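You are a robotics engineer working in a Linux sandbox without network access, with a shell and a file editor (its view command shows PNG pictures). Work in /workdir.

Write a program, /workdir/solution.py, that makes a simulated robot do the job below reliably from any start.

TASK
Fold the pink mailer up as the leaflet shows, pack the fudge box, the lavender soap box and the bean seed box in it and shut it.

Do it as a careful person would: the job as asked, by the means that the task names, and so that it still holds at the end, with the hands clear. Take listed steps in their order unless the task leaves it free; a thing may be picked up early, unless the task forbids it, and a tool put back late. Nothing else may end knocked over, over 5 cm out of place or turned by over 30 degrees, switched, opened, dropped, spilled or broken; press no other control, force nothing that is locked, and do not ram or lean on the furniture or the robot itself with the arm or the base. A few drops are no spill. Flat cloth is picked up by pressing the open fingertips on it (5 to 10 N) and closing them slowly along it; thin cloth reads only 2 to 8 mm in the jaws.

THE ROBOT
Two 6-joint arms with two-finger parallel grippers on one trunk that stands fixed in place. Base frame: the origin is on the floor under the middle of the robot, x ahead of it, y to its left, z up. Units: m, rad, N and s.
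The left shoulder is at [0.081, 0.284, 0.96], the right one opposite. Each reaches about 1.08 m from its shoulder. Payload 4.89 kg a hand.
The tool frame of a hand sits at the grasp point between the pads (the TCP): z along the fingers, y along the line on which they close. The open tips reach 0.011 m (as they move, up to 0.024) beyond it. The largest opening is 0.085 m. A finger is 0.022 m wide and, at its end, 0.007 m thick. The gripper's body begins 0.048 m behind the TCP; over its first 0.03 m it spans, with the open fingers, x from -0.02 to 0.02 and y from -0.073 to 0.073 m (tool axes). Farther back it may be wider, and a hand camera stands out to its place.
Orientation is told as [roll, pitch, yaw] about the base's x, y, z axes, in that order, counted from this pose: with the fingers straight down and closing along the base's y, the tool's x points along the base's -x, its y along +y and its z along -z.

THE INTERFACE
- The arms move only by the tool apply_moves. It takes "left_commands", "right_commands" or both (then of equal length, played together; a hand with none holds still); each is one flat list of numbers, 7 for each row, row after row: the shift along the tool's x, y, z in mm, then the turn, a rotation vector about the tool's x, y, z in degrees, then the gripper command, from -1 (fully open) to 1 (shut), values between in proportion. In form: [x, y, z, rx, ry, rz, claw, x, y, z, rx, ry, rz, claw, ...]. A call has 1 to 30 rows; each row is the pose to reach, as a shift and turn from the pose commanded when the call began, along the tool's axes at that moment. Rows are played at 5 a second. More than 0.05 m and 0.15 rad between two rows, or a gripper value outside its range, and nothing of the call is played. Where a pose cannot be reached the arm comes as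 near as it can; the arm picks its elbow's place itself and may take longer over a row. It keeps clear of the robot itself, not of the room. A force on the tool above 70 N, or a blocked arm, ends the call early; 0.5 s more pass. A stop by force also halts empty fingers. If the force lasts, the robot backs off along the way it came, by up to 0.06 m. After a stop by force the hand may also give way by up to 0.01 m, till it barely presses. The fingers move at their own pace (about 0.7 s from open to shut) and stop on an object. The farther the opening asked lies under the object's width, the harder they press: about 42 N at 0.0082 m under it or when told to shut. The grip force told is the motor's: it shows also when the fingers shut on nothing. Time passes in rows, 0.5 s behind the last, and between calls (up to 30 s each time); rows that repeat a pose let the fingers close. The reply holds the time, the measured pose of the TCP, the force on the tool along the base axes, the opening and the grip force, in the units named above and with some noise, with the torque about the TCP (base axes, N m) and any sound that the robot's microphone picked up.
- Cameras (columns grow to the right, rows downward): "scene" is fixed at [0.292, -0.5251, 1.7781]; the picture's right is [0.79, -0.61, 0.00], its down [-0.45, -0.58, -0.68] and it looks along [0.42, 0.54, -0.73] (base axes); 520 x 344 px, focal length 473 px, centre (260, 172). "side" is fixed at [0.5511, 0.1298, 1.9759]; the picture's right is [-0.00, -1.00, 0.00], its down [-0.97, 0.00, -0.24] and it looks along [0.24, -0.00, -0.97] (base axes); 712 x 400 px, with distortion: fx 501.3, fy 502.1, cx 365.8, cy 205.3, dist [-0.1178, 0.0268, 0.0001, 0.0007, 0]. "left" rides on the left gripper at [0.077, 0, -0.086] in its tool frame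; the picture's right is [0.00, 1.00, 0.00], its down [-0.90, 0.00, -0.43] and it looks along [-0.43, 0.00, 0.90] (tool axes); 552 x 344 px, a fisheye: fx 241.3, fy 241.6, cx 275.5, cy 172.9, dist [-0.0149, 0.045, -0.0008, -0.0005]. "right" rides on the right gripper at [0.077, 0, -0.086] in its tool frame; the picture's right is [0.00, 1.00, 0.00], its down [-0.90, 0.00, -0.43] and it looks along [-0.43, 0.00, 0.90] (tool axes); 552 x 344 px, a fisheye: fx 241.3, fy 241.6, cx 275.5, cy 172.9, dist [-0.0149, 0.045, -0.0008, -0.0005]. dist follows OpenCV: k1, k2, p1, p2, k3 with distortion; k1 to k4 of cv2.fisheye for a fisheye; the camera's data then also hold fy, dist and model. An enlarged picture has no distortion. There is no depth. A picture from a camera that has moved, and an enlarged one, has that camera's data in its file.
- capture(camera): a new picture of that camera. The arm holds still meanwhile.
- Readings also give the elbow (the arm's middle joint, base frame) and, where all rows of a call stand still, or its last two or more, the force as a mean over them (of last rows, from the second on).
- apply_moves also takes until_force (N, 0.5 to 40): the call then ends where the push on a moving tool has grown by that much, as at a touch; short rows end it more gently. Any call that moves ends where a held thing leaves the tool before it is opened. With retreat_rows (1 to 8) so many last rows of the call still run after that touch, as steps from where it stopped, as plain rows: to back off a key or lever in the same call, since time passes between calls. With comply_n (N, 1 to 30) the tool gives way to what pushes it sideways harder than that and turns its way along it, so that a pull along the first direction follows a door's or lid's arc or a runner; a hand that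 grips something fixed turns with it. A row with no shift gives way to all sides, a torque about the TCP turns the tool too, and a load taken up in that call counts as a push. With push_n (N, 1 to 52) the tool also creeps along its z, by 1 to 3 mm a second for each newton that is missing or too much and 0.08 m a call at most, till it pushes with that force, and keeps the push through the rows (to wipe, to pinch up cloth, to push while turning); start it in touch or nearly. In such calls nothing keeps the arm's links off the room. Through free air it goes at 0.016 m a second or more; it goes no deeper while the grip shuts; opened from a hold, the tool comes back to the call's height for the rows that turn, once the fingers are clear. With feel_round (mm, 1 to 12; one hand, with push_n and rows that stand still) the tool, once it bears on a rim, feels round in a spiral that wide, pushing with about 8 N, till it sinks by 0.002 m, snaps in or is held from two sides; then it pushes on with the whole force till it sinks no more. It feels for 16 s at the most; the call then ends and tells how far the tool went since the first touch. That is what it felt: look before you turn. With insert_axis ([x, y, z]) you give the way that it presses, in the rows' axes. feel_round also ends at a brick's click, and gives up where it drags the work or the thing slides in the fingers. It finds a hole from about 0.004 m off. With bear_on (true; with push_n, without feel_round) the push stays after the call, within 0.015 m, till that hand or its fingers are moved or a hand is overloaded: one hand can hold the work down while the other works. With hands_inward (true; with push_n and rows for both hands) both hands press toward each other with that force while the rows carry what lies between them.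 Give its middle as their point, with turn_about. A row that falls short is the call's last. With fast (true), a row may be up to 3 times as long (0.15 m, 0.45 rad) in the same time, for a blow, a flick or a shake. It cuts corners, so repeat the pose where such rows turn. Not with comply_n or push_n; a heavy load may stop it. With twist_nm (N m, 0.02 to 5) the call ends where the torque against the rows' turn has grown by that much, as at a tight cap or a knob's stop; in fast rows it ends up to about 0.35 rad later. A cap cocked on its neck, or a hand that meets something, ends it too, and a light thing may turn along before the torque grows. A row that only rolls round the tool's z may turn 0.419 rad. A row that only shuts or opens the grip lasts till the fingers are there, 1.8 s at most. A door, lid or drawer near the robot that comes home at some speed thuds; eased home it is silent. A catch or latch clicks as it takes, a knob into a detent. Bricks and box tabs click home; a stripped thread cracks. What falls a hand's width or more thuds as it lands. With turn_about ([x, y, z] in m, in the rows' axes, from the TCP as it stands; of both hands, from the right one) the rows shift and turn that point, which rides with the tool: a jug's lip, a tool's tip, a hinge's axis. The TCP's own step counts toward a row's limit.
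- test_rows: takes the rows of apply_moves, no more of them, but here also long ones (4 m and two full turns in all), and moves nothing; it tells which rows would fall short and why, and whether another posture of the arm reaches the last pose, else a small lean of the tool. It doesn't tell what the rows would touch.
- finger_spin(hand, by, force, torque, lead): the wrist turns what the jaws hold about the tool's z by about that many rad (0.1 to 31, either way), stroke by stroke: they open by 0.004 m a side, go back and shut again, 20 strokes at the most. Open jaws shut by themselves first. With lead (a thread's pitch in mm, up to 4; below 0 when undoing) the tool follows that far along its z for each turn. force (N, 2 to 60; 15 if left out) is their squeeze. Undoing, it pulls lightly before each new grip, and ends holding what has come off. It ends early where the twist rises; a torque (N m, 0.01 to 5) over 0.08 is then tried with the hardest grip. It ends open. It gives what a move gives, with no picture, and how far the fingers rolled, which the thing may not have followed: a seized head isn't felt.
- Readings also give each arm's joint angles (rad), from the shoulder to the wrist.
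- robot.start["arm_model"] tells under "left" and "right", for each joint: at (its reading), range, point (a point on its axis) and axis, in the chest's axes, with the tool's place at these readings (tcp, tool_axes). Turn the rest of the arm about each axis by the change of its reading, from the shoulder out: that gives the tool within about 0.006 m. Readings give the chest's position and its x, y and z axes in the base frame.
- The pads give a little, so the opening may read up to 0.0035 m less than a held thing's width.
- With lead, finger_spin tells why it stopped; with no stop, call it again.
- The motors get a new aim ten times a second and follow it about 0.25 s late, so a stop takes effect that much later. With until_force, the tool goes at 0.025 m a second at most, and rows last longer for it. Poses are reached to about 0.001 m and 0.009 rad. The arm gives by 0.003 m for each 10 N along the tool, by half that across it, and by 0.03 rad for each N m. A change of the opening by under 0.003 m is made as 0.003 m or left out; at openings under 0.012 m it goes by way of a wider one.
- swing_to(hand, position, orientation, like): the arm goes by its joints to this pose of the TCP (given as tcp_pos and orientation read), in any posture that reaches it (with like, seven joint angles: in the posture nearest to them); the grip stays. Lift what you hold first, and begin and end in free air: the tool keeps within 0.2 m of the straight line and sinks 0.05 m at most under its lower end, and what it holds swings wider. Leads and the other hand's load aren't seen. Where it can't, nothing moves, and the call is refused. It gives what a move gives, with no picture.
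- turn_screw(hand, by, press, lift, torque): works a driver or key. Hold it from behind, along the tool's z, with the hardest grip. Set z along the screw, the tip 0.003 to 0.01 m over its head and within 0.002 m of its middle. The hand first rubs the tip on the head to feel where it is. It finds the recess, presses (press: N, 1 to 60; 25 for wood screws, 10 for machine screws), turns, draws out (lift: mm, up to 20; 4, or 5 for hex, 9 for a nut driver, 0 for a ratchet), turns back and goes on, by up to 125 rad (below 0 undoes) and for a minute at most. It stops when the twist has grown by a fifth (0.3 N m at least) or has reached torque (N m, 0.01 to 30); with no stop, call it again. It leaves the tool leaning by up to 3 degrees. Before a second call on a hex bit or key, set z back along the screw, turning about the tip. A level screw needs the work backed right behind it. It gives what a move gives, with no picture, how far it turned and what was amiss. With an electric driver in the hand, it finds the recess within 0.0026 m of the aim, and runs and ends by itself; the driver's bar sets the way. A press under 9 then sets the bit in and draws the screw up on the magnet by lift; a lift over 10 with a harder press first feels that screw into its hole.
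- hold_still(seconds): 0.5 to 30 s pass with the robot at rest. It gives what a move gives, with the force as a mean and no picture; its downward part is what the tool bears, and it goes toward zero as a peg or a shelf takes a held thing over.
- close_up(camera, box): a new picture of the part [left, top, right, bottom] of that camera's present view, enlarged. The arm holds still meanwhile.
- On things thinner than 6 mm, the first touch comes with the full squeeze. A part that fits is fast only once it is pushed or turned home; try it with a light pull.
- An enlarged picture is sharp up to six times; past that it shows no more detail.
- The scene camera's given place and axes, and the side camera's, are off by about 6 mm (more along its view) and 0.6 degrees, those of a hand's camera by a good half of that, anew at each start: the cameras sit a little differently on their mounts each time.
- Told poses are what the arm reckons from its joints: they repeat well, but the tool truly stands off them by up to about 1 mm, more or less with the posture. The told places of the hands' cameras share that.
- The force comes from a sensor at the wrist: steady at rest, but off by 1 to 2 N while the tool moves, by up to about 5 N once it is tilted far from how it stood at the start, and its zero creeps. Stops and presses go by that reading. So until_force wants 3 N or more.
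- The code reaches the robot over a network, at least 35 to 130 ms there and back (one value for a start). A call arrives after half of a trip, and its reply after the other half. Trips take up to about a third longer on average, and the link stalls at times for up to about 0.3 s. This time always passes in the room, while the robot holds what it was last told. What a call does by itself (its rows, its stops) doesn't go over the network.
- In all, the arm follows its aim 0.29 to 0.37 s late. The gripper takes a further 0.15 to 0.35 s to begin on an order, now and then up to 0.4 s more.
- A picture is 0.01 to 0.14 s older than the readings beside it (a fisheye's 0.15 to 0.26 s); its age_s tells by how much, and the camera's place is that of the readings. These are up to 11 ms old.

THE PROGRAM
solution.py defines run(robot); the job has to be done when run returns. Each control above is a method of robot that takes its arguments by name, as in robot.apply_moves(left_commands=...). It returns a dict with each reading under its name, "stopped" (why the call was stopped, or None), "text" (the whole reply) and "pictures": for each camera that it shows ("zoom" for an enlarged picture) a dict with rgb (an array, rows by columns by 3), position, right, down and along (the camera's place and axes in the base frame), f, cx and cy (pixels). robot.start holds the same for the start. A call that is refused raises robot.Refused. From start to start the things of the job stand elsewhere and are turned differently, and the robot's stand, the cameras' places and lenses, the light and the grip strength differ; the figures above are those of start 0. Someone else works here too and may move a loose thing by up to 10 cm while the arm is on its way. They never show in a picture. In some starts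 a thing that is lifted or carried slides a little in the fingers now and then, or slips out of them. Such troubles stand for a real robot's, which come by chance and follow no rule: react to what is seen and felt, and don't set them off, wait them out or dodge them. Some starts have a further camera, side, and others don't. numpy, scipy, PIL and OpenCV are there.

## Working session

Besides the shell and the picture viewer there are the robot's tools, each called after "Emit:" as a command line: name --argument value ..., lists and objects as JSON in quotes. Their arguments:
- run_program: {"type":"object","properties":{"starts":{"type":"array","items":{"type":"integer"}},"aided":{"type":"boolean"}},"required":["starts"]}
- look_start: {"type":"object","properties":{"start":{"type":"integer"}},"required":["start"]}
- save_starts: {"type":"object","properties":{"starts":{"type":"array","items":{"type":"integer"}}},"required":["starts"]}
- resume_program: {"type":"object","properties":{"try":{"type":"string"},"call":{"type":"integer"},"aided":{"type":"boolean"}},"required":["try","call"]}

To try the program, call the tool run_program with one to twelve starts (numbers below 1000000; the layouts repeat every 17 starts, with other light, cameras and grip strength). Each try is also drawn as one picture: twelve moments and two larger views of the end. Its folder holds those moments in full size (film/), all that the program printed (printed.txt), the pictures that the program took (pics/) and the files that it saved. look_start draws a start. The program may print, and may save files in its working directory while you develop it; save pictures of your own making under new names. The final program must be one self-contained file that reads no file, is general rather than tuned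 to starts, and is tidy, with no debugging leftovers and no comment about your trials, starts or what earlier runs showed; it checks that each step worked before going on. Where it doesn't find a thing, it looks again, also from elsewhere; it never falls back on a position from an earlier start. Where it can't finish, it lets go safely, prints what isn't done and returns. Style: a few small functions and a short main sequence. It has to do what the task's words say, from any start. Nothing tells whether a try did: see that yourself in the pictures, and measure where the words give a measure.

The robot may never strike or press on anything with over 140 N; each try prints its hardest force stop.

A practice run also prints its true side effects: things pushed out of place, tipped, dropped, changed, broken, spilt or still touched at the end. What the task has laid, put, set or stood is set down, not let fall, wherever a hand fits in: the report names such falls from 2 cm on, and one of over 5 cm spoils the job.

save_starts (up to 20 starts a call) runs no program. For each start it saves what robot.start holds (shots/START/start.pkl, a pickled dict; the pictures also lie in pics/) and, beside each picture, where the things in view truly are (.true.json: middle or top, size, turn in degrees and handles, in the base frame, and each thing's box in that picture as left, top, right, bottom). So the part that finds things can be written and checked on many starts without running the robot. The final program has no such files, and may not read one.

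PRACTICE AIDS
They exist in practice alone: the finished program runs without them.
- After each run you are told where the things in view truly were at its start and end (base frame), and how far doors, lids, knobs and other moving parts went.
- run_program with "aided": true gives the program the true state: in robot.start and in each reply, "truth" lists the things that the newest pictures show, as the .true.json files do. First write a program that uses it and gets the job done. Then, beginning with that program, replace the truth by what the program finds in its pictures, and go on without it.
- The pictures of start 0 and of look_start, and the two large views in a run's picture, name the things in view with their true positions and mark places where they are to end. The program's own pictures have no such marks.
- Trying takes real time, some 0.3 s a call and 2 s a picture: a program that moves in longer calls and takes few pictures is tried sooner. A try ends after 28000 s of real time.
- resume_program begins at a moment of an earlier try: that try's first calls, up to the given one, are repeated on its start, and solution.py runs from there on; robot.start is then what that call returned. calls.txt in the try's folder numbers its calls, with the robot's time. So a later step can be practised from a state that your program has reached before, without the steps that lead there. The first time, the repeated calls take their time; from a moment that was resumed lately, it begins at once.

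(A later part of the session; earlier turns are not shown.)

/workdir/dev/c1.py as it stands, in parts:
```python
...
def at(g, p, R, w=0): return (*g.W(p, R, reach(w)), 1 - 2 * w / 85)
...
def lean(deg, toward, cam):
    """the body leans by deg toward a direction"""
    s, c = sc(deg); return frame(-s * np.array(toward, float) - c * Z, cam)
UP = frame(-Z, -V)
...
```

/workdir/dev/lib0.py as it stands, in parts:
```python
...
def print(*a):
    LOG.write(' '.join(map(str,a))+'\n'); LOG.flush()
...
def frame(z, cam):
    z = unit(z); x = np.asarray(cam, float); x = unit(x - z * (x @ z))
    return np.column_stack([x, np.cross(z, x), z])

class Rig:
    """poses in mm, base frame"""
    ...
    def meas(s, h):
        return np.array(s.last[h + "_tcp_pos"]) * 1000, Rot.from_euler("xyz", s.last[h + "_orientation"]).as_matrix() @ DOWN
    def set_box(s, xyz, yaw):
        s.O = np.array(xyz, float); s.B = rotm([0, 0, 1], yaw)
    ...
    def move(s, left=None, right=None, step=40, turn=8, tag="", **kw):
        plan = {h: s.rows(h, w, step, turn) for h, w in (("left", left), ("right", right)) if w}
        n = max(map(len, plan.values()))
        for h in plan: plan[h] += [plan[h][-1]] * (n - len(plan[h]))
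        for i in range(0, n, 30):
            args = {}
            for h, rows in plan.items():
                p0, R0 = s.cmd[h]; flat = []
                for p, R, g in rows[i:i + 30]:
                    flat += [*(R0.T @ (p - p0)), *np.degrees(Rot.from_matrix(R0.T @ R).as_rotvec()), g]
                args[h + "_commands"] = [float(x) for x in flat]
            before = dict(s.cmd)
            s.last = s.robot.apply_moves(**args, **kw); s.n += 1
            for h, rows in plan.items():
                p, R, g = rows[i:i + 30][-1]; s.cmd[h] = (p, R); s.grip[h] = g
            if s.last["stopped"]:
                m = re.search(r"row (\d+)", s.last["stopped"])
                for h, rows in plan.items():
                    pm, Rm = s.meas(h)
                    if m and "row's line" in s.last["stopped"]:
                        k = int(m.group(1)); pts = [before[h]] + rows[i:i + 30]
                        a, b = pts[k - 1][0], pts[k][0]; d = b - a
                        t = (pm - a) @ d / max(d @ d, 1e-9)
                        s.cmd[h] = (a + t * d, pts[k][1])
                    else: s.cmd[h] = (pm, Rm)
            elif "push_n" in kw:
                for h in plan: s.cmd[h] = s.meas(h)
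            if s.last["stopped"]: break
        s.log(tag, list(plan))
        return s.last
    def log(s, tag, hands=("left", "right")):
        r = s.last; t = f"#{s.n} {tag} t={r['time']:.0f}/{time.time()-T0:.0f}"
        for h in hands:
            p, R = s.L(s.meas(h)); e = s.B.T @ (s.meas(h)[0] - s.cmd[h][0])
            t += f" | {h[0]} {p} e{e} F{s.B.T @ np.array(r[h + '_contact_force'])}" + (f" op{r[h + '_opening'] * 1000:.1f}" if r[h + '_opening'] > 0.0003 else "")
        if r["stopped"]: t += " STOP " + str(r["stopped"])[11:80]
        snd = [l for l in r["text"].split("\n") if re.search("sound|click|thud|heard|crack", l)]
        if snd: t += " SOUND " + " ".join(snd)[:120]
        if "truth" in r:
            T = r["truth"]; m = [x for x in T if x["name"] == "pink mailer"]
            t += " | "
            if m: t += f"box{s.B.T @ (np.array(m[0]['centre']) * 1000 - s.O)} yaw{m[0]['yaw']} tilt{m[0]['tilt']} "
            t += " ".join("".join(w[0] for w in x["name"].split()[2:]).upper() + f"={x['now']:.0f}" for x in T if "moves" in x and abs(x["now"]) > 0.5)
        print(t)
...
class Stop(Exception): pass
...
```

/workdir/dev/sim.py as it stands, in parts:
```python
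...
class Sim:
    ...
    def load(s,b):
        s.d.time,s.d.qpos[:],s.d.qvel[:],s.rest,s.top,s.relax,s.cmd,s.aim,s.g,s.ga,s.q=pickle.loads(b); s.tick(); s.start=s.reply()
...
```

```bash
cd /workdir; cat dev/sim.py; cat dev/loc.py; cat dev/mk dev/last dev/mont dev/cam.py
```

```text
"""my own rough replica of the blank and the grippers, for designing motions"""
import warnings; warnings.simplefilter('ignore')
import numpy as np, mujoco, pickle, cv2
from scipy.spatial import ConvexHull
from scipy.spatial.transform import Rotation as Rot
DOWN=np.diag([-1.,1,-1]); TH=1.4
def rect(u0,u1,v0,v1): return [(u0,v0),(u1,v0),(u1,v1),(u0,v1)]
def mir(P,su=1,sv=1): return [(a*su,b*sv) for a,b in P]
EAR=[(94.8,114.3),(119.7,112),(143.7,98.3),(143.7,60.5),(140,57),(94.8,57)]
WING=[(86.8,213.3),(139.7,194.7),(139.7,163),(114.3,132.3),(102,123.3),(86.8,118.7)]
# name: parent, hinge point, axis, crease length, polygons
PAN={'base':(None,(0,0),None,0,[rect(-88.7,88.7,-54,54)]+[mir(p,s) for s in(1,-1) for p in (rect(93.3,98.3,-54,54),rect(88.7,93.3,-17,17),rect(88.7,93.3,39.3,54),rect(88.7,93.3,-54,-39.3))]),
 'front wall':('base',(0,-54),(-1,0),190,[rect(-94.8,94.8,-116.3,-54)]),
 'back wall':('base',(0,54),(1,0),190,[rect(-94.8,94.8,54,117)]),
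 'lid':('back wall',(0,117),(1,0),174,[rect(-86.8,86.8,117,221.5)]),
 'tuck':('lid',(0,221.5),(1,0),164,[[(-82,221.5),(82,221.5),(82,255),(76,270),(60,277),(-60,277),(-76,270),(-82,255)]])}
for s,n in((1,'right'),(-1,'left')):
    PAN[n+' front ear']=('front wall',(94.8*s,-85),(0,-s),57,[mir(EAR,s,-1)])
    PAN[n+' back ear']=('back wall',(94.8*s,85),(0,-s),57,[mir(EAR,s)])
    PAN[n+' lid wing']=('lid',(86.8*s,165),(0,-s),95,[mir(WING,s)])
    PAN[n+' outer wall']=('base',(98.3*s,0),(0,-s),108,[mir(rect(98.3,161.2,-55,55),s)])
    PAN[n+' wall top']=(n+' outer wall',(161.2*s,0),(0,-s),102,[mir(rect(161.2,168.2,-51,51),s)])
    PAN[n+' inner wall']=(n+' wall top',(168.2*s,0),(0,-s),102,[mir([(168.2,-51),(227.8,-48.2),(227.8,48.2),(168.2,51)],s)]+[mir(rect(226,230.5,18.5,38),s,t) for t in(1,-1)])
def prism(P,z0,z1): return np.array([(a,b,z) for a,b in P for z in(z0,z1)],float)
def boxv(x0,x1,y0,y1,z0,z1): return prism(rect(x0,x1,y0,y1),z0,z1)
def slab(P,hx): return np.array([(x,a,b) for a,b in P for x in(-hx,hx)],float)
def stadium(a,b,r): return [(p[0]+r*np.cos(t),p[1]+r*np.sin(t)) for p in(a,b) for t in np.arange(8)*np.pi/4]
def cyl(r,z0,z1): return prism([(r*np.cos(t),r*np.sin(t)) for t in np.arange(12)*np.pi/6],z0,z1)
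def f(v): return ' '.join('%.6g'%x for x in np.ravel(v))
class Refused(Exception): pass
def opening(q): return 2*(13.2+37*np.cos(q)-44*np.sin(q)-7.5)
QS=np.linspace(-0.02,0.95,200); QSHUT=np.interp(0,-opening(QS),QS)
class Sim:
    Refused=Refused
    def __init__(s,centre,yaw,edge,start=10,mu=0.5,items=(),ty=1.6e-3):
        s.ty=ty; s.meshes=[]; s.info={}
        st=pickle.load(open(f'/workdir/shots/{start}/start.pkl','rb')); s.arm=st['arm_model']; s.chest=np.array(st['chest position'])
        s.q={h:np.array(s.arm[h]['at']) for h in('left','right')}
        def geom(V,col,name,extra=''):
            V=np.array(V)/1000; n=f'{name}#{len(s.info)}'; s.info[n]=(V,col); lo,hi=V.min(0),V.max(0)
            if len(V)==8 and ((abs(V-lo)<1e-9)|(abs(V-hi)<1e-9)).all(): return f'<geom name="{n}" type="box" pos="{f((lo+hi)/2)}" size="{f((hi-lo)/2)}" {extra}/>'
            s.meshes.append(f'<mesh name="{n}" vertex="{f(V)}"/>')
            return f'<geom name="{n}" type="mesh" mesh="{n}" {extra}/>'
        def panel(n):
            par,p,ax,L,polys=PAN[n]; pp=PAN[par][1] if par else (0,0)
            x=f'<body name="{n}" pos="{f(np.r_[np.subtract(p,pp),0]/1000)}"><joint name="{n}" axis="{ax[0]} {ax[1]} 0" damping="{L*4e-5}" armature="2e-5"/>' if par else f'<body name="base" pos="{centre[0]/1000} {centre[1]/1000} 0.7414" euler="0 0 {yaw}"><freejoint/>'
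            col=(200,170,240) if 'ear' not in n and 'wing' not in n else (150,150,250)
            if 'inner' in n or n=='tuck': col=(230,150,210)
            for i,P in enumerate(polys): x+=geom(prism([np.subtract(q,p) for q in P],-TH,TH),col,n,f'density="160" contype="1" conaffinity="{9 if i==0 and "top" not in n else 1}"')
            return x+''.join(panel(c) for c in PAN if PAN[c][0]==n)+'</body>'
        eq='';act=''
        def hand(h):
            nonlocal eq,act
            ct=2 if h=='left' else 4
            G=f'contype="{ct}" conaffinity="{7-ct}" priority="1" friction="{mu}" density="1500"'; c=(90,90,90) if h=='left' else (120,90,60); o=np.array([0,0,40.])
            x=f'<body name="{h}" gravcomp="1">'+''.join(f'<joint name="{h}{a}" type="slide" axis="{f(np.eye(3)[i])}" stiffness="2600" damping="160" armature="1"/>' for i,a in enumerate('xyz'))+f'<joint name="{h}r" type="ball" stiffness="33" damping="2" armature="0.01"/>'
            for V,n in((slab([(-15,-48),(15,-48),(42,-80),(42,-103),(-42,-103),(-42,-80)],19),'palm'),(cyl(39,-260,-103),'wrist'),(boxv(65,97,-14,14,-116,-84),'camera'),(np.r_[boxv(38,40,-5,5,-128,-116),boxv(68,70,-5,5,-112,-100)],'stalk'),(boxv(-58,-25,-20,20,-120,-83),'backbox')):
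                x+=geom(V+o,c,f'{h} {n}',G)
            for k,m in enumerate((1,-1)):
                M=np.array([1,m,1]); J=f'axis="{m} 0 0" armature="0.003" damping="0.1"'
                x+=f'<body gravcomp="1" pos="{f((np.array([0,30.6,-83.1])*M+o)/1000)}"><joint name="{h}o{k}" {J}/>'+geom(slab(stadium((31.5,-4.1),(37.6,43.5),7),13.5)*M,c,f'{h} coupler',G)+geom(slab(stadium((0,0),(31.5,-4.1),5),6)*M,c,f'{h} driver',G)+'</body>'
                x+=f'<body gravcomp="1" pos="{f((np.array([0,13.2,-77.1])*M+o)/1000)}"><joint name="{h}s{k}" {J}/>'+geom(slab(stadium((0,0),(37,44),6),19.5)*M,c,f'{h} link',G)
                x+=f'<body gravcomp="1" pos="{f(np.array([0,37,44])*M/1000)}"><joint name="{h}f{k}" {J}/>'
                x+=geom(boxv(-11,11,-7.5,-1,6.6,44.1)*M,(200,200,200),f'{h} pad',G)+geom(slab([(-2,4),(6,4),(6,38.4),(-2,39)],8)*M,c,f'{h} backing',G)+geom(slab(stadium((0,0),(18,-6.5),6),13)*M,c,f'{h} follower',G)+'</body></body>'
            for j,sg in(('o0',1),('o1',1),('s1',1),('f0',-1),('f1',-1)): eq+=f'<joint joint1="{h}{j}" joint2="{h}s0" polycoef="0 {sg} 0 0 0" solref="0.005 1" solimp="0.99 0.999 0.001"/>'
            act+=f'<position name="{h}" joint="{h}s0" kp="65" kv="1.5" forcerange="-4.8 4.8"/>'
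            return x+'</body>'
        its=''.join(f'<body name="{n}" pos="{p[0]/1000} {p[1]/1000} 0.749" euler="0 0 {p[2]}"><freejoint/>'+geom(boxv(-a/2,a/2,-b/2,b/2,-9,9),(60,220,220),n,'density="700" contype="1" conaffinity="9"')+'</body>' for n,(a,b),p in items)
        body=geom(boxv(edge,edge+750,-650,650,715,740),(150,160,150),'table','contype="8" conaffinity="6"')+panel('base')+hand('left')+hand('right')+its
        xml=f'<mujoco><option timestep="0.002" iterations="20" tolerance="1e-6" integrator="implicitfast" cone="elliptic" impratio="10"/><default><geom friction="{mu}" solref="0.005 1" solimp="0.99 0.999 0.001"/></default><asset>{"".join(s.meshes)}</asset><worldbody>{body}</worldbody><equality>{eq}</equality><actuator>{act}</actuator></mujoco>'
        s.m=m=mujoco.MjModel.from_xml_string(xml); s.d=d=mujoco.MjData(m); s.items=items
        s.hn=[n for n in PAN if n!='base']; s.hj=np.array([m.joint(n).id for n in s.hn]); s.ha=m.jnt_qposadr[s.hj]
        s.Ty=np.array([PAN[n][3] for n in s.hn])*ty; s.rest=np.zeros(len(s.hn)); s.top=np.zeros(len(s.hn)); s.relax=np.zeros(len(s.hn))
        s.cmd={};s.aim={};s.g={};s.ga={}; s.adr={h:m.jnt_qposadr[m.joint(h+'x').id] for h in('left','right')}
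        for h in('left','right'):
            s.cmd[h]=(np.array(st[h+'_tcp_pos']),Rot.from_euler('xyz',st[h+'_orientation']).as_matrix()@DOWN); s.g[h]=-1; s.ga[h]=0.
            s.aim[h]=s.pq(*s.cmd[h]); d.qpos[s.adr[h]:s.adr[h]+7]=s.aim[h]
        s.faces={}; s.shots=[]; s.touch={}; s.warn=set(); s.gname=[m.geom(i).name.split('#')[0] for i in range(m.ngeom)]
        s.play({h:[s.aim[h]] for h in s.aim},{h:[-1] for h in s.aim},0.1); s.start=s.reply()
    def save(s): return pickle.dumps((s.d.time,s.d.qpos.copy(),s.d.qvel.copy(),s.rest,s.top,s.relax,s.cmd,s.aim,s.g,s.ga,s.q))
    def load(s,b):
        s.d.time,s.d.qpos[:],s.d.qvel[:],s.rest,s.top,s.relax,s.cmd,s.aim,s.g,s.ga,s.q=pickle.loads(b); s.tick(); s.start=s.reply()
    def pq(s,p,R):
        q=Rot.from_matrix(R).as_quat(); return np.r_[p-R[:,2]*0.04,q[3],q[:3]]
    def tick(s,fast=1):
        m,d=s.m,s.d; th=np.degrees(d.qpos[s.ha]); s.top=np.maximum(s.top,abs(th))
        back=np.maximum(13,5+0.45*s.top); e=th-s.rest; fwd=e*np.where(s.rest<0,-1,1)>0
        s.relax+=(np.where(fwd&(abs(e)>0.8*back*(1-s.relax)),0.18,s.relax)-s.relax)*0.01*fast/6
        lim=np.where(fwd,back*(1-s.relax),15); s.rest=th-np.clip(e,-lim,lim)
        m.jnt_stiffness[s.hj]=s.Ty/np.radians(back); m.qpos_spring[s.ha]=np.radians(s.rest)
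        for i,h in enumerate(('left','right')):
            m.qpos_spring[s.adr[h]:s.adr[h]+7]=s.aim[h]
            w=85*(1-s.g[h])/2 if s.g[h]<0.99 else -9; t=np.interp(-w,-opening(QS),QS); s.ga[h]+=np.clip(t-s.ga[h],-0.012,0.012); d.ctrl[i]=s.ga[h]
        mujoco.mj_step(m,d,5)
    def force(s,h):
        m,d=s.m,s.d; F=np.zeros(3); w=np.zeros(6)
        for i in range(d.ncon):
            c=d.contact[i]; a,b=s.gname[c.geom1],s.gname[c.geom2]
            sg=[n.split()[0]==h and n not in PAN for n in(a,b)]
            if sg[0]!=sg[1]:
                mujoco.mj_contactForce(m,d,i,w); F+=(1 if sg[1] else -1)*(c.frame.reshape(3,3).T@w[:3])
        return F
    def contacts(s):
        m,d=s.m,s.d; w=np.zeros(6); out={}
        for i in range(d.ncon):
            c=d.contact[i]; k=tuple(sorted((s.gname[c.geom1],s.gname[c.geom2]))); mujoco.mj_contactForce(m,d,i,w); out[k]=out.get(k,0)+w[0]
        return out
    def play(s,P,G,tail=0.5,dur=None,until=None):
        hs=list(P); n=len(P[hs[0]]); prev={h:s.pq(*s.cmd[h]) for h in hs}; F0={h:s.force(h) for h in hs}
        for k in range(n+1):
            N=int((dur[k] if dur else 0.2)*100) if k<n else int(tail*100); kk=min(k,n-1)
            for h in hs:
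                s.g[h]=G[h][kk]
                if P[h][kk][3:]@prev[h][3:]<0: P[h][kk][3:]*=-1
                if s.aim[h][3:]@prev[h][3:]<0: s.aim[h][3:]*=-1
            for j in range(N):
                for h in hs:
                    t=prev[h]+(P[h][kk]-prev[h])*(j+1)/N; a=s.aim[h]+(t-s.aim[h])*0.09; a[3:]/=np.linalg.norm(a[3:]); s.aim[h]=a
                s.tick()
                if j%5==4:
                    for c,v in s.contacts().items(): s.touch[c]=max(s.touch.get(c,0),v)
                    for h in hs:
                        F=s.force(h)
                        if np.linalg.norm(F)>70 or (until and np.linalg.norm(F-F0[h])>until):
                            for x in hs:
                                s.cmd[x]=s.pose(x); s.aim[x]=s.pq(*s.cmd[x])
                            for _ in range(50): s.tick()
                            return f"stopped in row {kk+1} ({h} hand): force"
            prev={h:P[h][kk] for h in hs}
    def pose(s,h):
        b=s.d.body(h); R=b.xmat.reshape(3,3).copy(); return b.xpos+R[:,2]*0.04,R
    def fk(s,h,q):
        A=s.arm[h]; R=np.eye(3); t=np.zeros(3); pts=[];axs=[]
        for i in(0,1,3,4,5,6):
            a,p=np.array(A['axis'][i]),np.array(A['point'][i]); pts.append(R@p+t+s.chest); axs.append(R@a)
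            Q=cv2.Rodrigues(a*(q[i]-A['at'][i]))[0]; t=t+R@(p-Q@p); R=R@Q
        return R@A['tcp']+t+s.chest,R@np.array(A['tool_axes']).T,np.array(pts),np.array(axs)
    def ik(s,h,p,R):
        q=s.q[h].copy(); I=[0,1,3,4,5,6]
        for it in range(30):
            p0,R0,pts,ax=s.fk(h,q); e=np.r_[p-p0,cv2.Rodrigues(R@R0.T)[0].ravel()]
            if abs(e).max()<2e-4: break
            J=np.r_[np.cross(ax,p0-pts).T,ax.T]; dq=np.linalg.solve(J.T@J+1e-5*np.eye(6),J.T@e); q[I]+=dq*min(1,0.3/abs(dq).max())
        else: s.warn.add(f'{h} unreachable')
        if abs(q-s.q[h]).max()>0.6: s.warn.add(f'{h} joint jump')
        s.q[h]=q; r=np.array(s.arm[h]['range'])
        for i in I:
            if not r[i,0]+0.05<q[i]<r[i,1]-0.05: s.warn.add(f'{h} joint{i} limit')
        if abs(np.sin(q[5]))<0.2: s.warn.add(f'{h} wrist singular')
    def links(s,h):
        p,R,P,A=s.fk(h,s.q[h]); e=P[2]-A[2]*((P[2]-P[4])@A[2]); w=P[3]
        sh=P[1]+A[1]*((P[2]-P[1])@A[1]); el=P[2]+A[2]*((P[4]-P[2])@A[2])*1.0; w1=P[3]+A[3]*((P[4]-P[3])@A[3])*0
        return [(sh,P[2],0.055),(P[2],el,0.058),(el,P[4],0.04),(P[4],P[3],0.042),(P[4],P[5],0.042),(P[5],p-R[:,2]*0.11,0.04)]
    def apply_moves(s,left_commands=None,right_commands=None,until_force=None,**kw):
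        P={};G={};end={};dur=None
        for h,c in(('left',left_commands),('right',right_commands)):
            if c is None: continue
            c=np.reshape(c,(-1,7)); p0,R0=s.cmd[h]; P[h]=[];G[h]=c[:,6]; last=(p0,R0)
            assert len(c)<=30 and abs(c[:,6]).max()<=1.000001
            dur=dur or [0.2]*len(c)
            for k,r in enumerate(c):
                p,R=p0+R0@r[:3]/1000,R0@Rot.from_rotvec(np.radians(r[3:6])).as_matrix(); P[h].append(s.pq(p,R)); s.ik(h,p,R)
                dp=np.linalg.norm(p-last[0]); da=Rot.from_matrix(last[1].T@R).magnitude(); assert dp<0.0501 and da<0.42,(dp,da)
                if until_force: dur[k]=max(dur[k],dp/0.025)
                if dp<1e-6 and da<1e-6 and abs(r[6]-(c[k-1,6] if k else s.g[h]))>0.05: dur[k]=max(dur[k],0.7)
                last=(p,R)
            end[h]=last
        stop=s.play(P,G,dur=dur,until=until_force)
        if not stop: s.cmd.update(end)
        return s.reply(stop)
    def hold_still(s,seconds):
        for _ in range(50): s.tick(seconds*2)
        s.d.time+=seconds-0.5
        return s.reply()
    def reply(s,stop=None):
        d=s.d; r={'stopped':stop,'time':d.time,'text':'','pictures':{}}
        for h in('left','right'):
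            p,R=s.pose(h); r[h+'_tcp_pos']=p; r[h+'_orientation']=Rot.from_matrix(R@DOWN).as_euler('xyz'); r[h+'_contact_force']=s.force(h); r[h+'_torque']=np.zeros(3)
            r[h+'_opening']=max(0,opening(d.joint(h+'s0').qpos[0]))/1000; r[h+'_joint angles']=s.q[h]
        T=[]
        for n,b in [('pink mailer','base')]+[(i[0],i[0]) for i in s.items]:
            R=d.body(b).xmat.reshape(3,3); T.append({'name':n,'centre':d.body(b).xpos.copy(),'yaw':round(np.degrees(np.arctan2(R[1,0],R[0,0])),1),'tilt':int(np.degrees(np.arccos(min(1,R[2,2]))))})
        r['truth']=T+[{'name':'pink mailer '+n,'moves':'turns','now':np.degrees(a)} for n,a in zip(s.hn,d.qpos[s.ha])]
        r['arm_model']=s.arm; r['chest position']=s.chest
        return r
    def report(s,thr=0.3):
        out=[f'{a}~{b}:{v:.0f}' for (a,b),v in s.touch.items() if v>thr and not('table' in(a,b) and (a in PAN or b in PAN))]
        out=[o.replace('left ','L').replace('right ','R').replace(' wall','W') for o in out]+sorted(s.warn); s.touch={}; s.warn=set(); return ' '.join(out)
    def render(s,look,az,el,half=0.2,W=480,H=360,arms=False):
        az,el=np.radians([az,el]); z=np.array([np.cos(az)*np.cos(el),np.sin(az)*np.cos(el),-np.sin(el)]); x=np.array([np.sin(az),-np.cos(az),0]); C=np.array([x,np.cross(z,x),z]); k=W/2/half
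        img=np.full((H,W,3),255,np.uint8); zb=np.full((H,W),9.,'f4'); ids=np.zeros((H,W),int); n=0; solids=[]
        for name,(V,col) in s.info.items():
            b=s.d.body(s.m.geom(name).bodyid[0]); solids.append((name,V,col,b.xmat.reshape(3,3),b.xpos))
        if arms:
            for h in s.q:
                for i,(a,b,r) in enumerate(s.links(h)):
                    u=b-a; L=np.linalg.norm(u); Q=Rot.align_vectors([u],[[0,0,1]])[0].as_matrix(); solids.append((f'a{h}{i}',cyl(r,-r*.8,L+r*.8),(230,210,190),Q,a))
        for name,V,col,R,t in solids:
            if name not in s.faces:
                hull=ConvexHull(V); E=np.unique(hull.equations.round(6),axis=0); s.faces[name]=[(e[:3],V[abs(V@e[:3]+e[3])<5e-6]) for e in E]
            for nrm,Pts in s.faces[name]:
                nn=C@R@nrm
                if nn[2]>-1e-3 or len(Pts)<3: continue
                Q=(Pts@R.T+t-look)@C.T; px=Q[:,:2]*k+[W/2,H/2]; x0,y0=np.maximum(px.min(0).astype(int),0); x1,y1=np.minimum(px.max(0).astype(int)+2,[W,H])
                if x1<=x0 or y1<=y0: continue
                mask=np.zeros((y1-y0,x1-x0),np.uint8); cv2.fillConvexPoly(mask,cv2.convexHull(((px-[x0,y0])*16).astype(np.int32)),1,shift=4)
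                X,Y=np.meshgrid((np.arange(x0,x1)-W/2)/k,(np.arange(y0,y1)-H/2)/k); Z=np.clip((nn@Q[0]-nn[0]*X-nn[1]*Y)/nn[2],Q[:,2].min(),Q[:,2].max())
                ok=(mask>0)&(Z<zb[y0:y1,x0:x1]); n+=1; zb[y0:y1,x0:x1][ok]=Z[ok]; ids[y0:y1,x0:x1][ok]=n
                img[y0:y1,x0:x1][ok]=np.minimum(255,np.array(col)*(0.6+0.5*abs(nn@[0.35,0.5,0.8])))
        e=np.zeros((H,W),bool); e[1:]|=ids[1:]!=ids[:-1]; e[:,1:]|=ids[:,1:]!=ids[:,:-1]; img[e]=img[e]*0.55
        return img
    def shot(s,tag,views=((-35,30),),half=0.22,at=(0,0,0.06),arms=False):
        for az,el in views:
            im=s.render(s.d.body('base').xpos+at,az,el,half,arms=arms); cv2.putText(im,tag,(4,16),0,0.5,(0,0,200),1); s.shots.append(im)
    def sheet(s,cols=4,path='/workdir/my/s.png'):
        if not s.shots: return
        I=s.shots+[np.zeros_like(s.shots[0])]*(-len(s.shots)%cols); cv2.imwrite(path,np.vstack([np.hstack(I[i:i+cols]) for i in range(0,len(I),cols)]))
import sys,time,builtins,os; sys.path.insert(0,'/workdir/dev')
from sim import *
def env(*files):
    os.chdir('/tmp'); ns={}
    for fn in files:
        exec(compile(open('/workdir/dev/'+fn).read(),fn,'exec'),ns); ns['print']=builtins.print
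    return ns
import re
def setup(*files,state=None,shots=None,views=((-35,30),),half=0.22,quiet=(),**kw):
    ns=env('lib0.py',*files); S=Sim((595,20),-90,565,**kw)
    if state: S.load(open(f'/tmp/{state}.st','rb').read())
    Rig=ns['Rig']
    def log(g,tag,hands=('left','right')):
        if not tag: return
        r=g.last; m=r['truth'][0]; t=f"{tag} t={r['time']:.0f} "+' '.join(f"{h[0]}F{g.B.T@r[h+'_contact_force']}" for h in hands)+f" box{g.B.T@(m['centre']*1000-g.O)} y{m['yaw']} t{m['tilt']} "
        t+=" ".join("".join(w[0] for w in x["name"].split()[2:]).upper()+f"={x['now']:.0f}" for x in r['truth'] if "moves" in x and abs(x["now"])>2)
        print(t+(' STOP' if r['stopped'] else ''),'|',S.report())
        if shots is None or re.search(shots,tag): S.shot(tag,views,half)
    Rig.log=log; Rig.snap=lambda *a,**k:None
    g=Rig(S)
    for h in('left','right'): g.cmd[h]=(S.cmd[h][0]*1000,S.cmd[h][1]); g.grip[h]=S.g[h]
    g.box_truth(); g.edge=565
    return ns,S,g
def keep(S,name): open(f'/tmp/{name}.st','wb').write(S.save())
#!/bin/bash
cd /workdir/dev; cat "$@" > ../solution.py; python3 -m py_compile ../solution.py
#!/bin/bash
cd /workdir; d=$(ls -d runs/* | tail -1); date; echo $d; cat $d/log.txt 2>/dev/null | cut -c1-${1:-260} || ls $d; ls $d/pics | grep png | grep -v ^000 | tr '\n' ' '
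#!/usr/bin/env python3
import sys,glob,cv2,numpy as np
# mont [run|-] cols [scale] [names...]
a=sys.argv[1:]
d=sorted(glob.glob('/workdir/runs/*'))[-1] if a[0]=='-' else sorted(glob.glob(f'/workdir/runs/{a[0]}*'))[-1]
cols=int(a[1]); sc=float(a[2]) if len(a)>2 else 1
fs=[f for f in sorted(glob.glob(d+'/pics/*.png')) if not f.split('/')[-1].startswith('000')]
if len(a)>3:
    if a[3]=='film': fs=sorted(glob.glob(d+'/film/*.png'))
    elif ':' in a[3]: i,j=[int(x) if x else None for x in a[3].split(':')]; fs=fs[i:j]
    else: fs=[f for n in a[3:] for f in fs if f.split('/')[-1].startswith(n)]
ims=[cv2.imread(f) for f in fs]
ims=[cv2.resize(i,None,fx=sc,fy=sc,interpolation=cv2.INTER_AREA if sc<1 else cv2.INTER_CUBIC) for i in ims]
H=max(i.shape[0] for i in ims); W=max(i.shape[1] for i in ims)
out=np.zeros((H*((len(ims)+cols-1)//cols),W*min(cols,len(ims)),3),np.uint8)
for k,(i,f) in enumerate(zip(ims,fs)):
    i=i.copy(); cv2.putText(i,f.split('/')[-1][:-4],(4,16),0,0.5,(0,255,255),1)
    out[k//cols*H:k//cols*H+i.shape[0],k%cols*W:k%cols*W+i.shape[1]]=i
cv2.imwrite('/workdir/my/m.png',out); print(out.shape)
import numpy as np, cv2
def project(c, P):
    q = np.asarray(P, float) - c["position"]; z = q @ c["along"]
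    z = np.where(z > 1e-6, z, np.nan) if c.get("model") != "fisheye" else z
    a, b = q @ c["right"], q @ c["down"]
    if c.get("model") == "fisheye":
        r = np.hypot(a, b) + 1e-12; t = np.arctan2(r, z); k = c["dist"]
        td = t * (1 + k[0]*t**2 + k[1]*t**4 + k[2]*t**6 + k[3]*t**8)
        x, y = a / r * td, b / r * td
    else:
        x, y = a / z, b / z
        if c.get("model") == "radial":
            k1, k2, p1, p2, k3 = c["dist"]; r2 = x*x + y*y; g = 1 + k1*r2 + k2*r2**2 + k3*r2**3
            x, y = x*g + 2*p1*x*y + p2*(r2 + 2*x*x), y*g + p1*(r2 + 2*y*y) + 2*p2*x*y
    return np.stack([x * c["f"] + c["cx"], y * c.get("fy", c["f"]) + c["cy"]], -1)
def ortho(c, xs, ys, z):
    X, Y = np.meshgrid(xs, ys, indexing="ij")
    uv = np.nan_to_num(project(c, np.stack([X, Y, np.full_like(X, z)], -1)), nan=-9).astype("f4")
    return cv2.remap(c["rgb"], uv[..., 0], uv[..., 1], cv2.INTER_LINEAR)
```

```bash
cd /workdir; cut -c1-250 runs/016_start10/log.txt | head -30; cat runs/016_start10/calls.txt | head -24; python3 -c "
import pickle,numpy as np
st=pickle.load(open('shots/10/start.pkl','rb'))
print(st['text'])
import pprint; pprint.pprint(st['arm_model'])
"
```

```text
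#1 above t=3/3 | l [-195.1   70.4    1. ] e[-0.2  0.3 -0.2] F[-0.3 -0.2  0.4] | r [194.3  70.2   1.4] e[-0.6  0.2  0.2] F[-0.2  0.2  0.2] | box[0. 0. 1.] yaw-87.0 tilt0 
#2 push t=7/12 | l [-195.7   66.3    1.3] e[-0.7  0.3  0.1] F[ 0.4 -0.1 -0.3] | r [194.3  66.1   1.6] e[-0.7  0.   0.4] F[ 0.6 -0.1 -0.4] | box[6. 3. 2.] yaw-90.0 tilt0 
#3 up t=8/14 | l [-195.2   65.7  119.9] e[-0.2 -0.4 -0.3] F[ 0.3 -0.3  0. ] | r [194.5  66.1 120.3] e[-0.5  0.   0.1] F[ 0.1 -0.  -0.6] | box[6. 3. 2.] yaw-90.0 tilt0 
#5 ready t=12/22 | l [ -0.2 -83.4  14.8] e[-0.2 -0.   0.2] F[-2.3 -0.6 -2.3] op85.1 | r [149.8 250.5  12.5] e[-0.4  0.6  0.3] F[-0.8 -0.8  0.9] | box[0. 0. 2.] yaw-90.0 tilt0 
#6 seesaw t=14/25 | l [ -0.1 -83.1  -9.4] e[-0.2  0.2  0. ] F[-2.  -0.4 -1.1] op85.1 | box[-0. -1.  7.] yaw-90.0 tilt11 FW=-1
#7 under t=16/28 | r [ 61.3 249.8  12.7] e[-0.9 -0.2  0.5] F[-0.2 -0.2  0.4] | box[-0. -1.  7.] yaw-90.0 tilt11 FW=-1
#8  t=18/33 | l [-0.1  8.3 27.3] e[-0.1 -0.3 -0.3] F[-2.5 -0.6 -2.9] op85.1 | box[-0. -1.  6.] yaw-90.0 tilt9 FW=-1
#9 hold t=20/37 | l [-0.2  9.8  5.6] e[-0.2  0.9 12.6] F[-4.3  1.8 28.5] op85.5 | box[-0. -1.  1.] yaw-90.0 tilt0 FW=-1 BW=8 L=6
#10 bw95 t=25/48 | r [ 62.   49.6 197.3] e[-0.2 -0.4  0.3] F[-0.9  0.7  0.3] | box[-0. -1.  1.] yaw-90.0 tilt0 BW=89 FW=-1 TF=3 L=9
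#11 bw135 t=28/56 | r [ 62.  -73.9 150.2] e[-0.2 -0.5  0.3] F[-0.2  0.7  0.9] | box[-0. -1.  1.] yaw-90.0 tilt0 BW=128 L=7 FW=-1 TF=2
#12 hold t=43/82 | l [-0.   9.6  5.5] e[-0.   0.7 12.5] F[-3.5  1.2 28.3] op85.5 | r [ 62.1 -74.1 150.2] e[-0.1 -0.7  0.3] F[0.  0.2 1.4] | box[-0. -1.  1.] yaw-90.0 tilt0 BW=128 L=7 FW=-1 TF=2
#13 bw back t=48/90 | r [229.3 150.1 200.1] e[-0.9  0.1 -0.1] F[-1.3 -0.3  0.4] | box[-0. -1.  1.] yaw-90.0 tilt0 BW=73 FW=-1 L=1
#14 free t=49/92 | l [  0.1 -43.5 122.1] e[-0.  -0.1 -0.5] F[-1.8 -0.7 -2.8] op85.1 | box[-0. -1.  1.] yaw-90.0 tilt0 FW=-1 L=1 BW=73 TF=2
#16  t=54/99 | l [ -0.3  20.  107.1] e[-0.3  0.  -0.1] F[-0.  -0.5 -0.3] op85.1 | r [ 102.2 -167.7   62.2] e[102.3 -17.2  87.5] F[ 0.6 -2.4 -0.6] | box[0. 0. 1.] yaw-90.0 tilt0 L=1 TF=2 BW=73 FW=-1
#17  t=56/101 | l [ 0.1 22.1 -2.2] e[0.1 0.1 0.6] F[ 0.2 -0.3  0.3] op85.1 | box[0. 0. 1.] yaw-90.0 tilt0 BW=73 FW=-1 L=1
#18 press t=57/104 | l [  0.1  22.6 -10. ] e[ 0.1  0.5 12.8] F[-4.5 -8.2 29.7] op85.5 | box[0. 0. 1.] yaw-90.0 tilt0 BW=73 FW=-1 L=1
#19 fw130 t=63/116 | r [102.2 -43.1 118. ] e[102.3 -16.8  84.2] F[ 1.2 -2.9 -0.2] | box[0. 0. 1.] yaw-90.0 tilt0 BW=73 FW=-1 L=1
#20 hold t=79/143 | l [  0.9  23.3 -10.2] e[ 0.9  1.2 12.6] F[-2.6 -5.8 29.2] op85.5 | r [102.2 -43.  118. ] e[102.3 -16.7  84.2] F[ 1.  -2.9 -0.4] | box[0. 1. 1.] yaw-90.0 tilt0 BW=73 FW=-1 L=1
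#21 fw back t=82/149 | r [ 246.6 -182.5  165. ] e[ 96.7 -12.   85.3] F[ 0.5 -2.4 -1.2] | box[0. 1. 1.] yaw-90.0 tilt0 BW=73 FW=-1 L=1
#22  t=83/152 | l [-0.  20.7 76.9] e[ 0.  -0.3 -0.3] F[ 0.2 -0.1  0.1] op85.1 | box[-0. -1.  1.] yaw-90.0 tilt0 L=1 BW=73 TF=1 FW=-1
#23  t=85/154 | l [-45.1   0.   -2.9] e[-0.1  0.  -0.1] F[ 0.4 -0.   0.8] op85.1 | box[-0. -1.  1.] yaw-90.0 tilt0 BW=73 FW=-1 L=1
#24 press t=86/157 | l [-44.7   0.1 -10.1] e[ 0.3 -0.  12.7] F[-4.  -8.6 29.8] op85.5 | box[-0. -1.  1.] yaw-90.0 tilt0 BW=73 FW=-1 L=1
#25  t=91/164 | r [218.6  74.  103.9] e[ 96.7 -13.6  79.9] F[-1.  -0.3  0.6] | box[0. 0. 1.] yaw-90.0 tilt0 BW=73 FW=-1 L=1
#26 ear 1 1 t=95/172 | r [168.7  17.6 119.7] e[ 97.3 -13.7  81.8] F[ 0.1 -1.9 -0.2] | box[ 1. -0.  1.] yaw-90.0 tilt0 BW=73 FW=-1 L=1
#27 hold t=97/176 | l [-44.3   0.8 -10.1] e[ 0.7  0.7 12.7] F[-3.  -6.5 29.4] op85.5 | r [168.8  17.6 119.6] e[ 97.4 -13.7  81.7] F[ 0.2 -1.7 -0.2] | box[ 1. -0.  1.] yaw-90.0 tilt0 BW=73 FW=-1 L=1
#28 ear back t=100/182 | r [287.7 -12.9 171.5] e[ 97.5 -12.6  81.4] F[-1.3 -0.5  0.5] | box[ 1. -0.  1.] yaw-90.0 tilt0 BW=73 FW=-1 L=1
#29  t=102/186 | r [ 219.6 -102.4  107.2] e[ 97.7 -14.1  83.2] F[-0.8  0.1  0.4] | box[ 1. -0.  1.] yaw-90.0 tilt0 BW=73 FW=-1 L=1
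#30 ear 1 -1 t=106/194 | r [169.4 -45.5 119.9] e[ 97.9 -13.5  81.9] F[ 0.2 -0.  -0.2] | box[ 1. -0.  1.] yaw-90.0 tilt0 BW=73 FW=-1 L=1
#31 hold t=109/199 | l [-44.1   1.4 -10.1] e[ 0.9  1.2 12.7] F[-2.2 -5.1 28.7] op85.5 | r [169.5 -45.6 120. ] e[ 98.  -13.6  82. ] F[ 0.2 -0.  -0.3] | box[1. 1. 1.] yaw-90.0 tilt0 BW=73 FW=-1 L=1
#32 ear back t=111/204 | r [287.6 -12.7 171.7] e[ 97.4 -12.4  81.6] F[-0.9 -0.6  0.2] | box[1. 1. 1.] yaw-90.0 tilt0 BW=73 FW=-1 L=1
1 3.0 s apply_moves
2 6.6 s apply_moves
3 8.0 s apply_moves
4 8.1 s close_up
5 12.0 s apply_moves
6 13.8 s apply_moves
7 15.5 s apply_moves
8 18.5 s apply_moves
9 20.5 s apply_moves
10 24.7 s apply_moves
11 27.8 s apply_moves
12 43.4 s hold_still
13 47.6 s apply_moves
14 49.1 s apply_moves
15 49.2 s close_up
16 54.2 s apply_moves
17 55.6 s apply_moves
18 57.2 s apply_moves
19 63.2 s apply_moves
20 78.8 s hold_still
21 81.8 s apply_moves
22 83.2 s apply_moves
23 84.8 s apply_moves
24 86.3 s apply_moves
time: 0.0
left_tcp_pos: [0.6155, 0.2513, 1.0296]
left_orientation: [0.0, 0.0, 0.002]
left_contact_force: [0.0, 0.0, 0.0]
left_torque: [0.0, 0.0, 0.0]
left_opening: 0.0851
left_finger_force: 0.1
left_joint angles: [0.061, 0.206, 0.0, 1.634, 1.841, 1.571, 0.063]
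left_elbow: [0.1459, 0.408, 1.376]
right_tcp_pos: [0.582, -0.3375, 1.0298]
right_orientation: [0.0, 0.0, -0.002]
right_contact_force: [0.0, 0.0, 0.0]
right_torque: [0.0, 0.0, 0.0]
right_opening: 0.0851
right_finger_force: 0.2
right_joint angles: [-0.099, 0.084, 0.0, 1.777, 1.861, 1.571, -0.098]
right_elbow: [0.096, -0.4169, 1.3839]
chest position: [-0.0002, 0.0001, 0.96]
chest axes: [[1.0, 0.0, 0.0], [0.0, 1.0, 0.0], [0.0, 0.0, 1.0]]
{'left': {'at': [0.06161, 0.20612, 0.0, 1.63433, 1.84097, 1.57045, 0.0637],
          'axis': [[0.0, 0.0, -1.0],
                   [0.0615, 0.9981, 0.0],
                   [0.0, 0.0, 0.0],
                   [0.0615, 0.9981, 0.0],
                   [-0.0615, -0.9981, 0.0],
                   [0.9981, -0.0615, 0.0005],
                   [-0.0005, 0.0004, 1.0]],
          'point': [[0.06, 0.42, 0.0],
                    [0.0515, 0.2823, 0.0],
                    [0.0515, 0.2823, 0.0],
                    [0.1464, 0.4077, 0.416],
                    [0.5235, 0.3844, 0.3116],
                    [0.5157, 0.2577, 0.3116],
                    [0.6156, 0.2515, 0.2116]],
          'range': [[-2.96706, 2.96706],
                    [-1.65806, 1.95477],
                    [0.0, 0.0],
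                    [0.03491, 2.86234],
                    [-1.15192, 4.76475],
                    [-2.96706, 2.96706],
                    [-3.05433, 3.05433]],
          'slides': [False, False, False, False, False, False, False],
          'tcp': [0.6156, 0.2514, 0.0696],
          'tool_axes': [[-1.0, -0.0021, -0.0005],
                        [-0.0021, 1.0, -0.0004],
                        [0.0005, -0.0004, -1.0]]},
 'right': {'at': [-0.09913, 0.08343, 0.0, 1.77622, 1.86035, 1.57097, -0.09809],
           'axis': [[0.0, 0.0, 1.0],
                    [0.0989, 0.9951, 0.0],
                    [0.0, 0.0, 0.0],
                    [0.0989, 0.9951, 0.0],
                    [-0.0989, -0.9951, 0.0],
                    [-0.9951, 0.0989, -0.0006],
                    [0.0006, -0.0002, -1.0]],
           'point': [[0.06, -0.42, 0.0],
                     [0.0737, -0.2827, 0.0],
                     [0.0737, -0.2827, 0.0],
                     [0.0959, -0.4165, 0.4235],
                     [0.4698, -0.4537, 0.3118],
                     [0.4824, -0.3273, 0.3118],
                     [0.582, -0.3372, 0.2119]],
           'range': [[-2.96706, 2.96706],
                     [-1.65806, 1.95477],
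                     [0.0, 0.0],
                     [0.03491, 2.86234],
                     [-1.15192, 4.76475],
                     [-2.96706, 2.96706],
                     [-3.05433, 3.05433]],
           'slides': [False, False, False, False, False, False, False],
           'tcp': [0.5821, -0.3373, 0.0699],
           'tool_axes': [[-1.0, 0.0009, -0.0006],
                         [0.0009, 1.0, -0.0002],
                         [0.0006, -0.0002, -1.0]]}}
```

View /workdir/start0/pics/000_side.png

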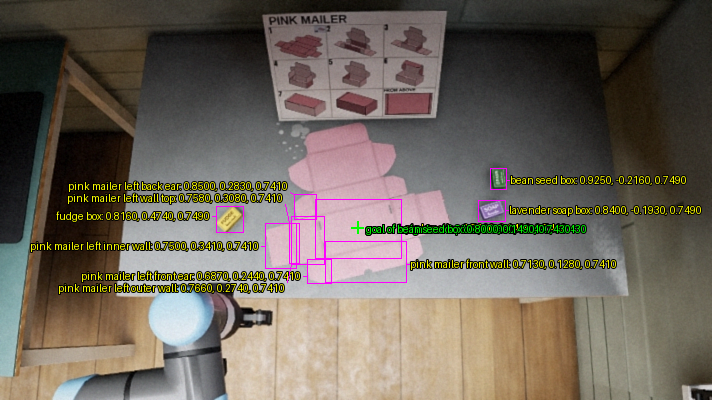

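```bash
cd /workdir/dev; python3 - <<'E'
s=open('lib0.py').read()
s=s.replace('''            if s.last["stopped"]: break
        s.log(tag, list(plan))
''','''            if s.last["stopped"]: break
            for h in plan:
                e = np.linalg.norm(s.meas(h)[0] - s.cmd[h][0]); ea = np.degrees(Rot.from_matrix(s.meas(h)[1].T @ s.cmd[h][1]).magnitude())
                if e > 4 + 0.6 * np.linalg.norm(s.last[h + "_contact_force"]) or ea > 12:
                    s.log(tag, list(plan)); print(s.last["text"][:500]); raise Stop("fell short")
        s.log(tag, list(plan))
''')
s=s.replace('''    def log(s, tag, hands''','''    def test(s, **poses):
        args = {}
        for h, way in poses.items():
            p0, R0 = s.cmd[h]
            args[h + "_commands"] = [float(x) for p, R, g in way for x in [*(R0.T @ (p - p0)), *np.degrees(Rot.from_matrix(R0.T @ R).as_rotvec()), g]]
        s.n += 1
        return s.robot.test_rows(**args)
    def log(s, tag, hands''')
open('lib0.py','w').write(s)
E
cat > e13.py <<'E'
def main(robot):
    g = Rig(robot); g.set_box([599, 31, 740], -90); g.edge = 565
    g.move(left=[at(g,[-200,0,200],UP,85)], right=[at(g,[230,-60,150],UP)])
    for ln,u,v in ((60,0,-150),(55,0,-150),(50,0,-150),(60,20,-150),(60,50,-150),(60,0,-125),(55,0,-125)):
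        R = lean(ln,-V,-Z); t=time.time()
        r = g.test(right=[at(g,[100,-170,60],R),at(g,[u,v,-25],R)])
        print(ln,u,v,time.time()-t,r['text'][:600])
    print({k:v for k,v in r.items() if k!='text'})
    R = lean(60,-V,-Z)
    r = g.test(left=[at(g,[0,20,120],UP,85)]*2,right=[at(g,[100,-170,60],R),at(g,[0,-150,-25],R)]); print(r['text'][:600])
    r = g.test(left=[at(g,[-45,0,0],UP,85)]*6,right=[at(g,[u,0,0],UP) for u in (200,150,110,80,50,30)]); print(r['text'][:900])
    R90=frame(-Z,-U)
    r = g.test(left=[at(g,[-45,0,0],UP,85)]*6,right=[at(g,[u,0,0],frame(-Z,U)) for u in (200,150,110,80,50,30)]); print(r['text'][:900])
E
./mk lib0.py c1.py e13.py
```

```text
(no output)
```

Emit:
resume_program --try "016_start10" --call 15 --aided true

```text
start 10: the program ran to its end; ended at 54 s after 11 calls; force stops 0; side effects: none; picture: runs/017_start10/film.png
truly, at the start (base frame, m): pink mailer middle [0.731, 0.028, 0.741], turned -87.0 degrees; fudge box middle [0.695, 0.374, 0.749], turned 166.0 degrees; pink mailer inside top [0.735, 0.028, 0.743], turned -87.0 degrees; lavender soap box middle [0.653, -0.233, 0.749], turned 126.0 degrees; bean seed box middle [0.785, -0.421, 0.749], turned -78.0 degrees; pink mailer left inner wall middle [0.721, 0.227, 0.741], turned to 0.0 degrees (shut 90.0, open 0.0); pink mailer left front ear middle [0.641, 0.142, 0.741], turned to -0.0 degrees (shut 90.0, open 0.0); pink mailer left wall top middle [0.722, 0.192, 0.741], turned to 0.0 degrees (shut 90.0, open 0.0); pink mailer left outer wall middle [0.724, 0.158, 0.741], turned to -0.0 degrees (shut 90.0, open 0.0); pink mailer left back ear middle [0.809, 0.151, 0.741], turned to 0.0 degrees (shut 90.0, open 0.0); pink mailer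 front wall middle [0.646, 0.023, 0.741], turned to 0.0 degrees (shut 90.0, open 0.0); pink mailer right inner wall middle [0.742, -0.171, 0.741], turned to 0.0 degrees (shut 90.0, open 0.0); pink mailer right front ear middle [0.654, -0.095, 0.741], turned to -0.0 degrees (shut 90.0, open 0.0); pink mailer right wall top middle [0.74, -0.137, 0.741], turned to 0.0 degrees (shut 90.0, open 0.0); pink mailer right outer wall middle [0.738, -0.102, 0.741], turned to -0.0 degrees (shut 90.0, open 0.0); pink mailer back wall middle [0.817, 0.032, 0.741], turned to -0.0 degrees (shut 90.0, open 0.0)
truly, at the end (base frame, m): pink mailer middle [0.597, 0.032, 0.741], turned -90.0 degrees; fudge box middle [0.695, 0.374, 0.749], turned 166.0 degrees; pink mailer inside top [0.601, 0.032, 0.743], turned -90.0 degrees; lavender soap box middle [0.648, -0.236, 0.749], turned 136.0 degrees; bean seed box middle [0.785, -0.421, 0.749], turned -78.0 degrees; pink mailer left lid wing middle [0.684, 0.142, 0.852], turned to 0.0 degrees (shut 90.0, open 0.0); pink mailer right inner wall middle [0.596, -0.167, 0.742], turned to 0.0 degrees (shut 90.0, open 0.0); pink mailer right wall top middle [0.597, -0.133, 0.742], turned to -0.0 degrees (shut 90.0, open 0.0); pink mailer right lid wing middle [0.684, -0.078, 0.852], turned to 0.0 degrees (shut 90.0, open 0.0); pink mailer left back ear middle [0.66, 0.151, 0.77], turned to 0.0 degrees (shut 90.0, open 0.0); pink mailer right outer wall middle [0.597, -0.098, 0.742], turned to 0.0 degrees (shut 90.0, open 0.0); pink mailer right front ear middle [0.513, -0.087, 0.741], turned to 0.0 degrees (shut 90.0, open 0.0); pink mailer left inner wall middle [0.597, 0.231, 0.742], turned to 0.0 degrees (shut 90.0, open 0.0); pink mailer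 left wall top middle [0.597, 0.197, 0.742], turned to -0.1 degrees (shut 90.0, open 0.0); pink mailer right back ear middle [0.66, -0.087, 0.77], turned to 0.0 degrees (shut 90.0, open 0.0); pink mailer left outer wall middle [0.597, 0.162, 0.742], turned to 0.0 degrees (shut 90.0, open 0.0)
truly, parts that move: pink mailer left inner wall turns from 90 (shut) to 0 (open) degrees: 0 at the start, 0 to 0 on the way, 0 at the end; pink mailer left front ear turns from 90 (shut) to 0 (open) degrees: -0 at the start, -0 to -0 on the way, 0 at the end; pink mailer left wall top turns from 90 (shut) to 0 (open) degrees: 0 at the start, -0.1 to 0 on the way, -0.1 at the end; pink mailer left outer wall turns from 90 (shut) to 0 (open) degrees: -0 at the start, -0 to 0.1 on the way, 0 at the end; pink mailer left back ear turns from 90 (shut) to 0 (open) degrees: 0 at the start, 0 to 0 on the way, 0 at the end; pink mailer front wall turns from 90 (shut) to 0 (open) degrees: 0 at the start, -1 to 0 on the way, -1 at the end; pink mailer right inner wall turns from 90 (shut) to 0 (open) degrees: 0 at the start, 0 to 0 on the way, 0 at the end; pink mailer right front ear turns from 90 (shut) to 0 (open) degrees: -0 at the start, -0 to -0 on the way, 0 at the end
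```

```bash
cd /workdir; dev/last 900
```

```text
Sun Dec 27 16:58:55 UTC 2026
runs/017_start10
#1  t=53/69 | l [-200.2   -0.1  188.1] e[-0.1 -0.2  0.9] F[ 0.4  0.1 -0.1] op85.1 | r [231.1 -59.7 150. ] e[ 1.1  0.3 -0.2] F[0.  0.7 0.2] | box[-1. -2.  1.] yaw-90.0 tilt0 
60 0 -150 0.34540867805480957 right hand would fall short: row 1, 2 (row 1: the arm would meet the robot's body; short by 0.005 m and 0.017 rad; no clear posture reaches the last pose from here; it does with the tool turned by [-0.262, 0.0, -0.454] rad about the base axes)
55 0 -150 0.24671602249145508 right hand would fall short: row 2 (row 2: the arm would meet the robot's body; short by 0.101 m and 0.0 rad; no clear posture reaches the last pose from here; it does with the tool turned by [-0.105, 0.192, -0.157] rad about the base axes)
50 0 -150 0.2752211093902588 right hand would fall short: row 2 (row 2: the arm would meet the robot's body; short by 0.053 m and 0.0 rad; no clear posture reaches the last pose from here; it does with the tool turned by [-0.175, 0.0, -0.209] rad about the base axes)
60 20 -150 0.3017115592956543 right hand would fall short: row 1, 2 (row 1: the arm would meet the robot's body; short by 0.005 m and 0.017 rad; no clear posture reaches the last pose from here; it does with the tool turned by [-0.262, 0.0, -0.454] rad about the base axes)
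60 50 -150 0.25152087211608887 right hand would fall short: row 1, 2 (row 1: the arm would meet the robot's body; short by 0.005 m and 0.017 rad; no clear posture reaches the last pose from here; it does with the tool turned by [-0.192, 0.367, -0.314] rad about the base axes)
60 0 -125 0.30238962173461914 right hand would fall short: row 1, 2 (row 1: the arm would meet the robot's body; short by 0.005 m and 0.017 rad; no clear posture reaches the last pose from here; it does with the tool turned by [-0.087, 0.192, -0.157] rad about the base axes)
55 0 -125 0.26137566566467285 right hand would fall short: row 2 (row 2: the arm would meet the robot's body; short by 0.107 m and 0.0 rad; no clear posture reaches the last pose from here; it does with the tool turned by [-0.105, 0.192, -0.157] rad about the base axes)
{'stopped': None, 'right hand would fall short': "row 2 (row 2: the arm would meet the robot's body; short by 0.107 m and 0.0 rad; no clear posture reaches the last pose from here; it does with the tool turned by [-0.105, 0.192, -0.157] rad about the base axes)", 'truth': [{'name': 'pink mailer', 'centre': [0.597, 0.032, 0.741], 'size': [0.196, 0.108, 0.003], 'yaw': -90.0, 'tilt': 0, 'foot_top_z': [0.74, 0.743]}, {'name': 'fudge box', 'centre': [0.695, 0.374, 0.749], 'size': [0.06, 0.034, 0.018], 'yaw': 166.0, 'tilt': 0, 'foot_top_z': [0.74, 0.758]}, {'name': 'pink mailer inside', 'top': [0.601, 0.032, 0.743], 'size': [0.152, 0.081], 'yaw': -90.0}, {'name': 'lavender soap box', 'centre': [0.648, -0.236, 0.749], 'size': [0.056, 0.034, 0.018], 'yaw': 136.0, 'tilt': 0, 'foot_top_z': [0.74, 0.758]}, {'name': 'bean seed box', 'centre': [0.785, -0.421, 0.749], 'size': [0.052, 0.032, 0.018], 'y
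right hand would fall short: row 1, 2 (row 1: the arm would meet the robot's body; short by 0.005 m and 0.017 rad; no clear posture reaches the last pose from here; it does with the tool turned by [-0.262, 0.0, -0.454] rad about the base axes)
right hand would fall short: row 6 (row 6: the arm would meet the other arm; short by 0.005 m and 0.0 rad; another posture of the arm reaches the last pose)
right hand would fall short: row 6 (row 6: the arm would meet the other arm; short by 0.009 m and 0.0 rad; another posture of the arm reaches the last pose)
022_zoom.png 
```

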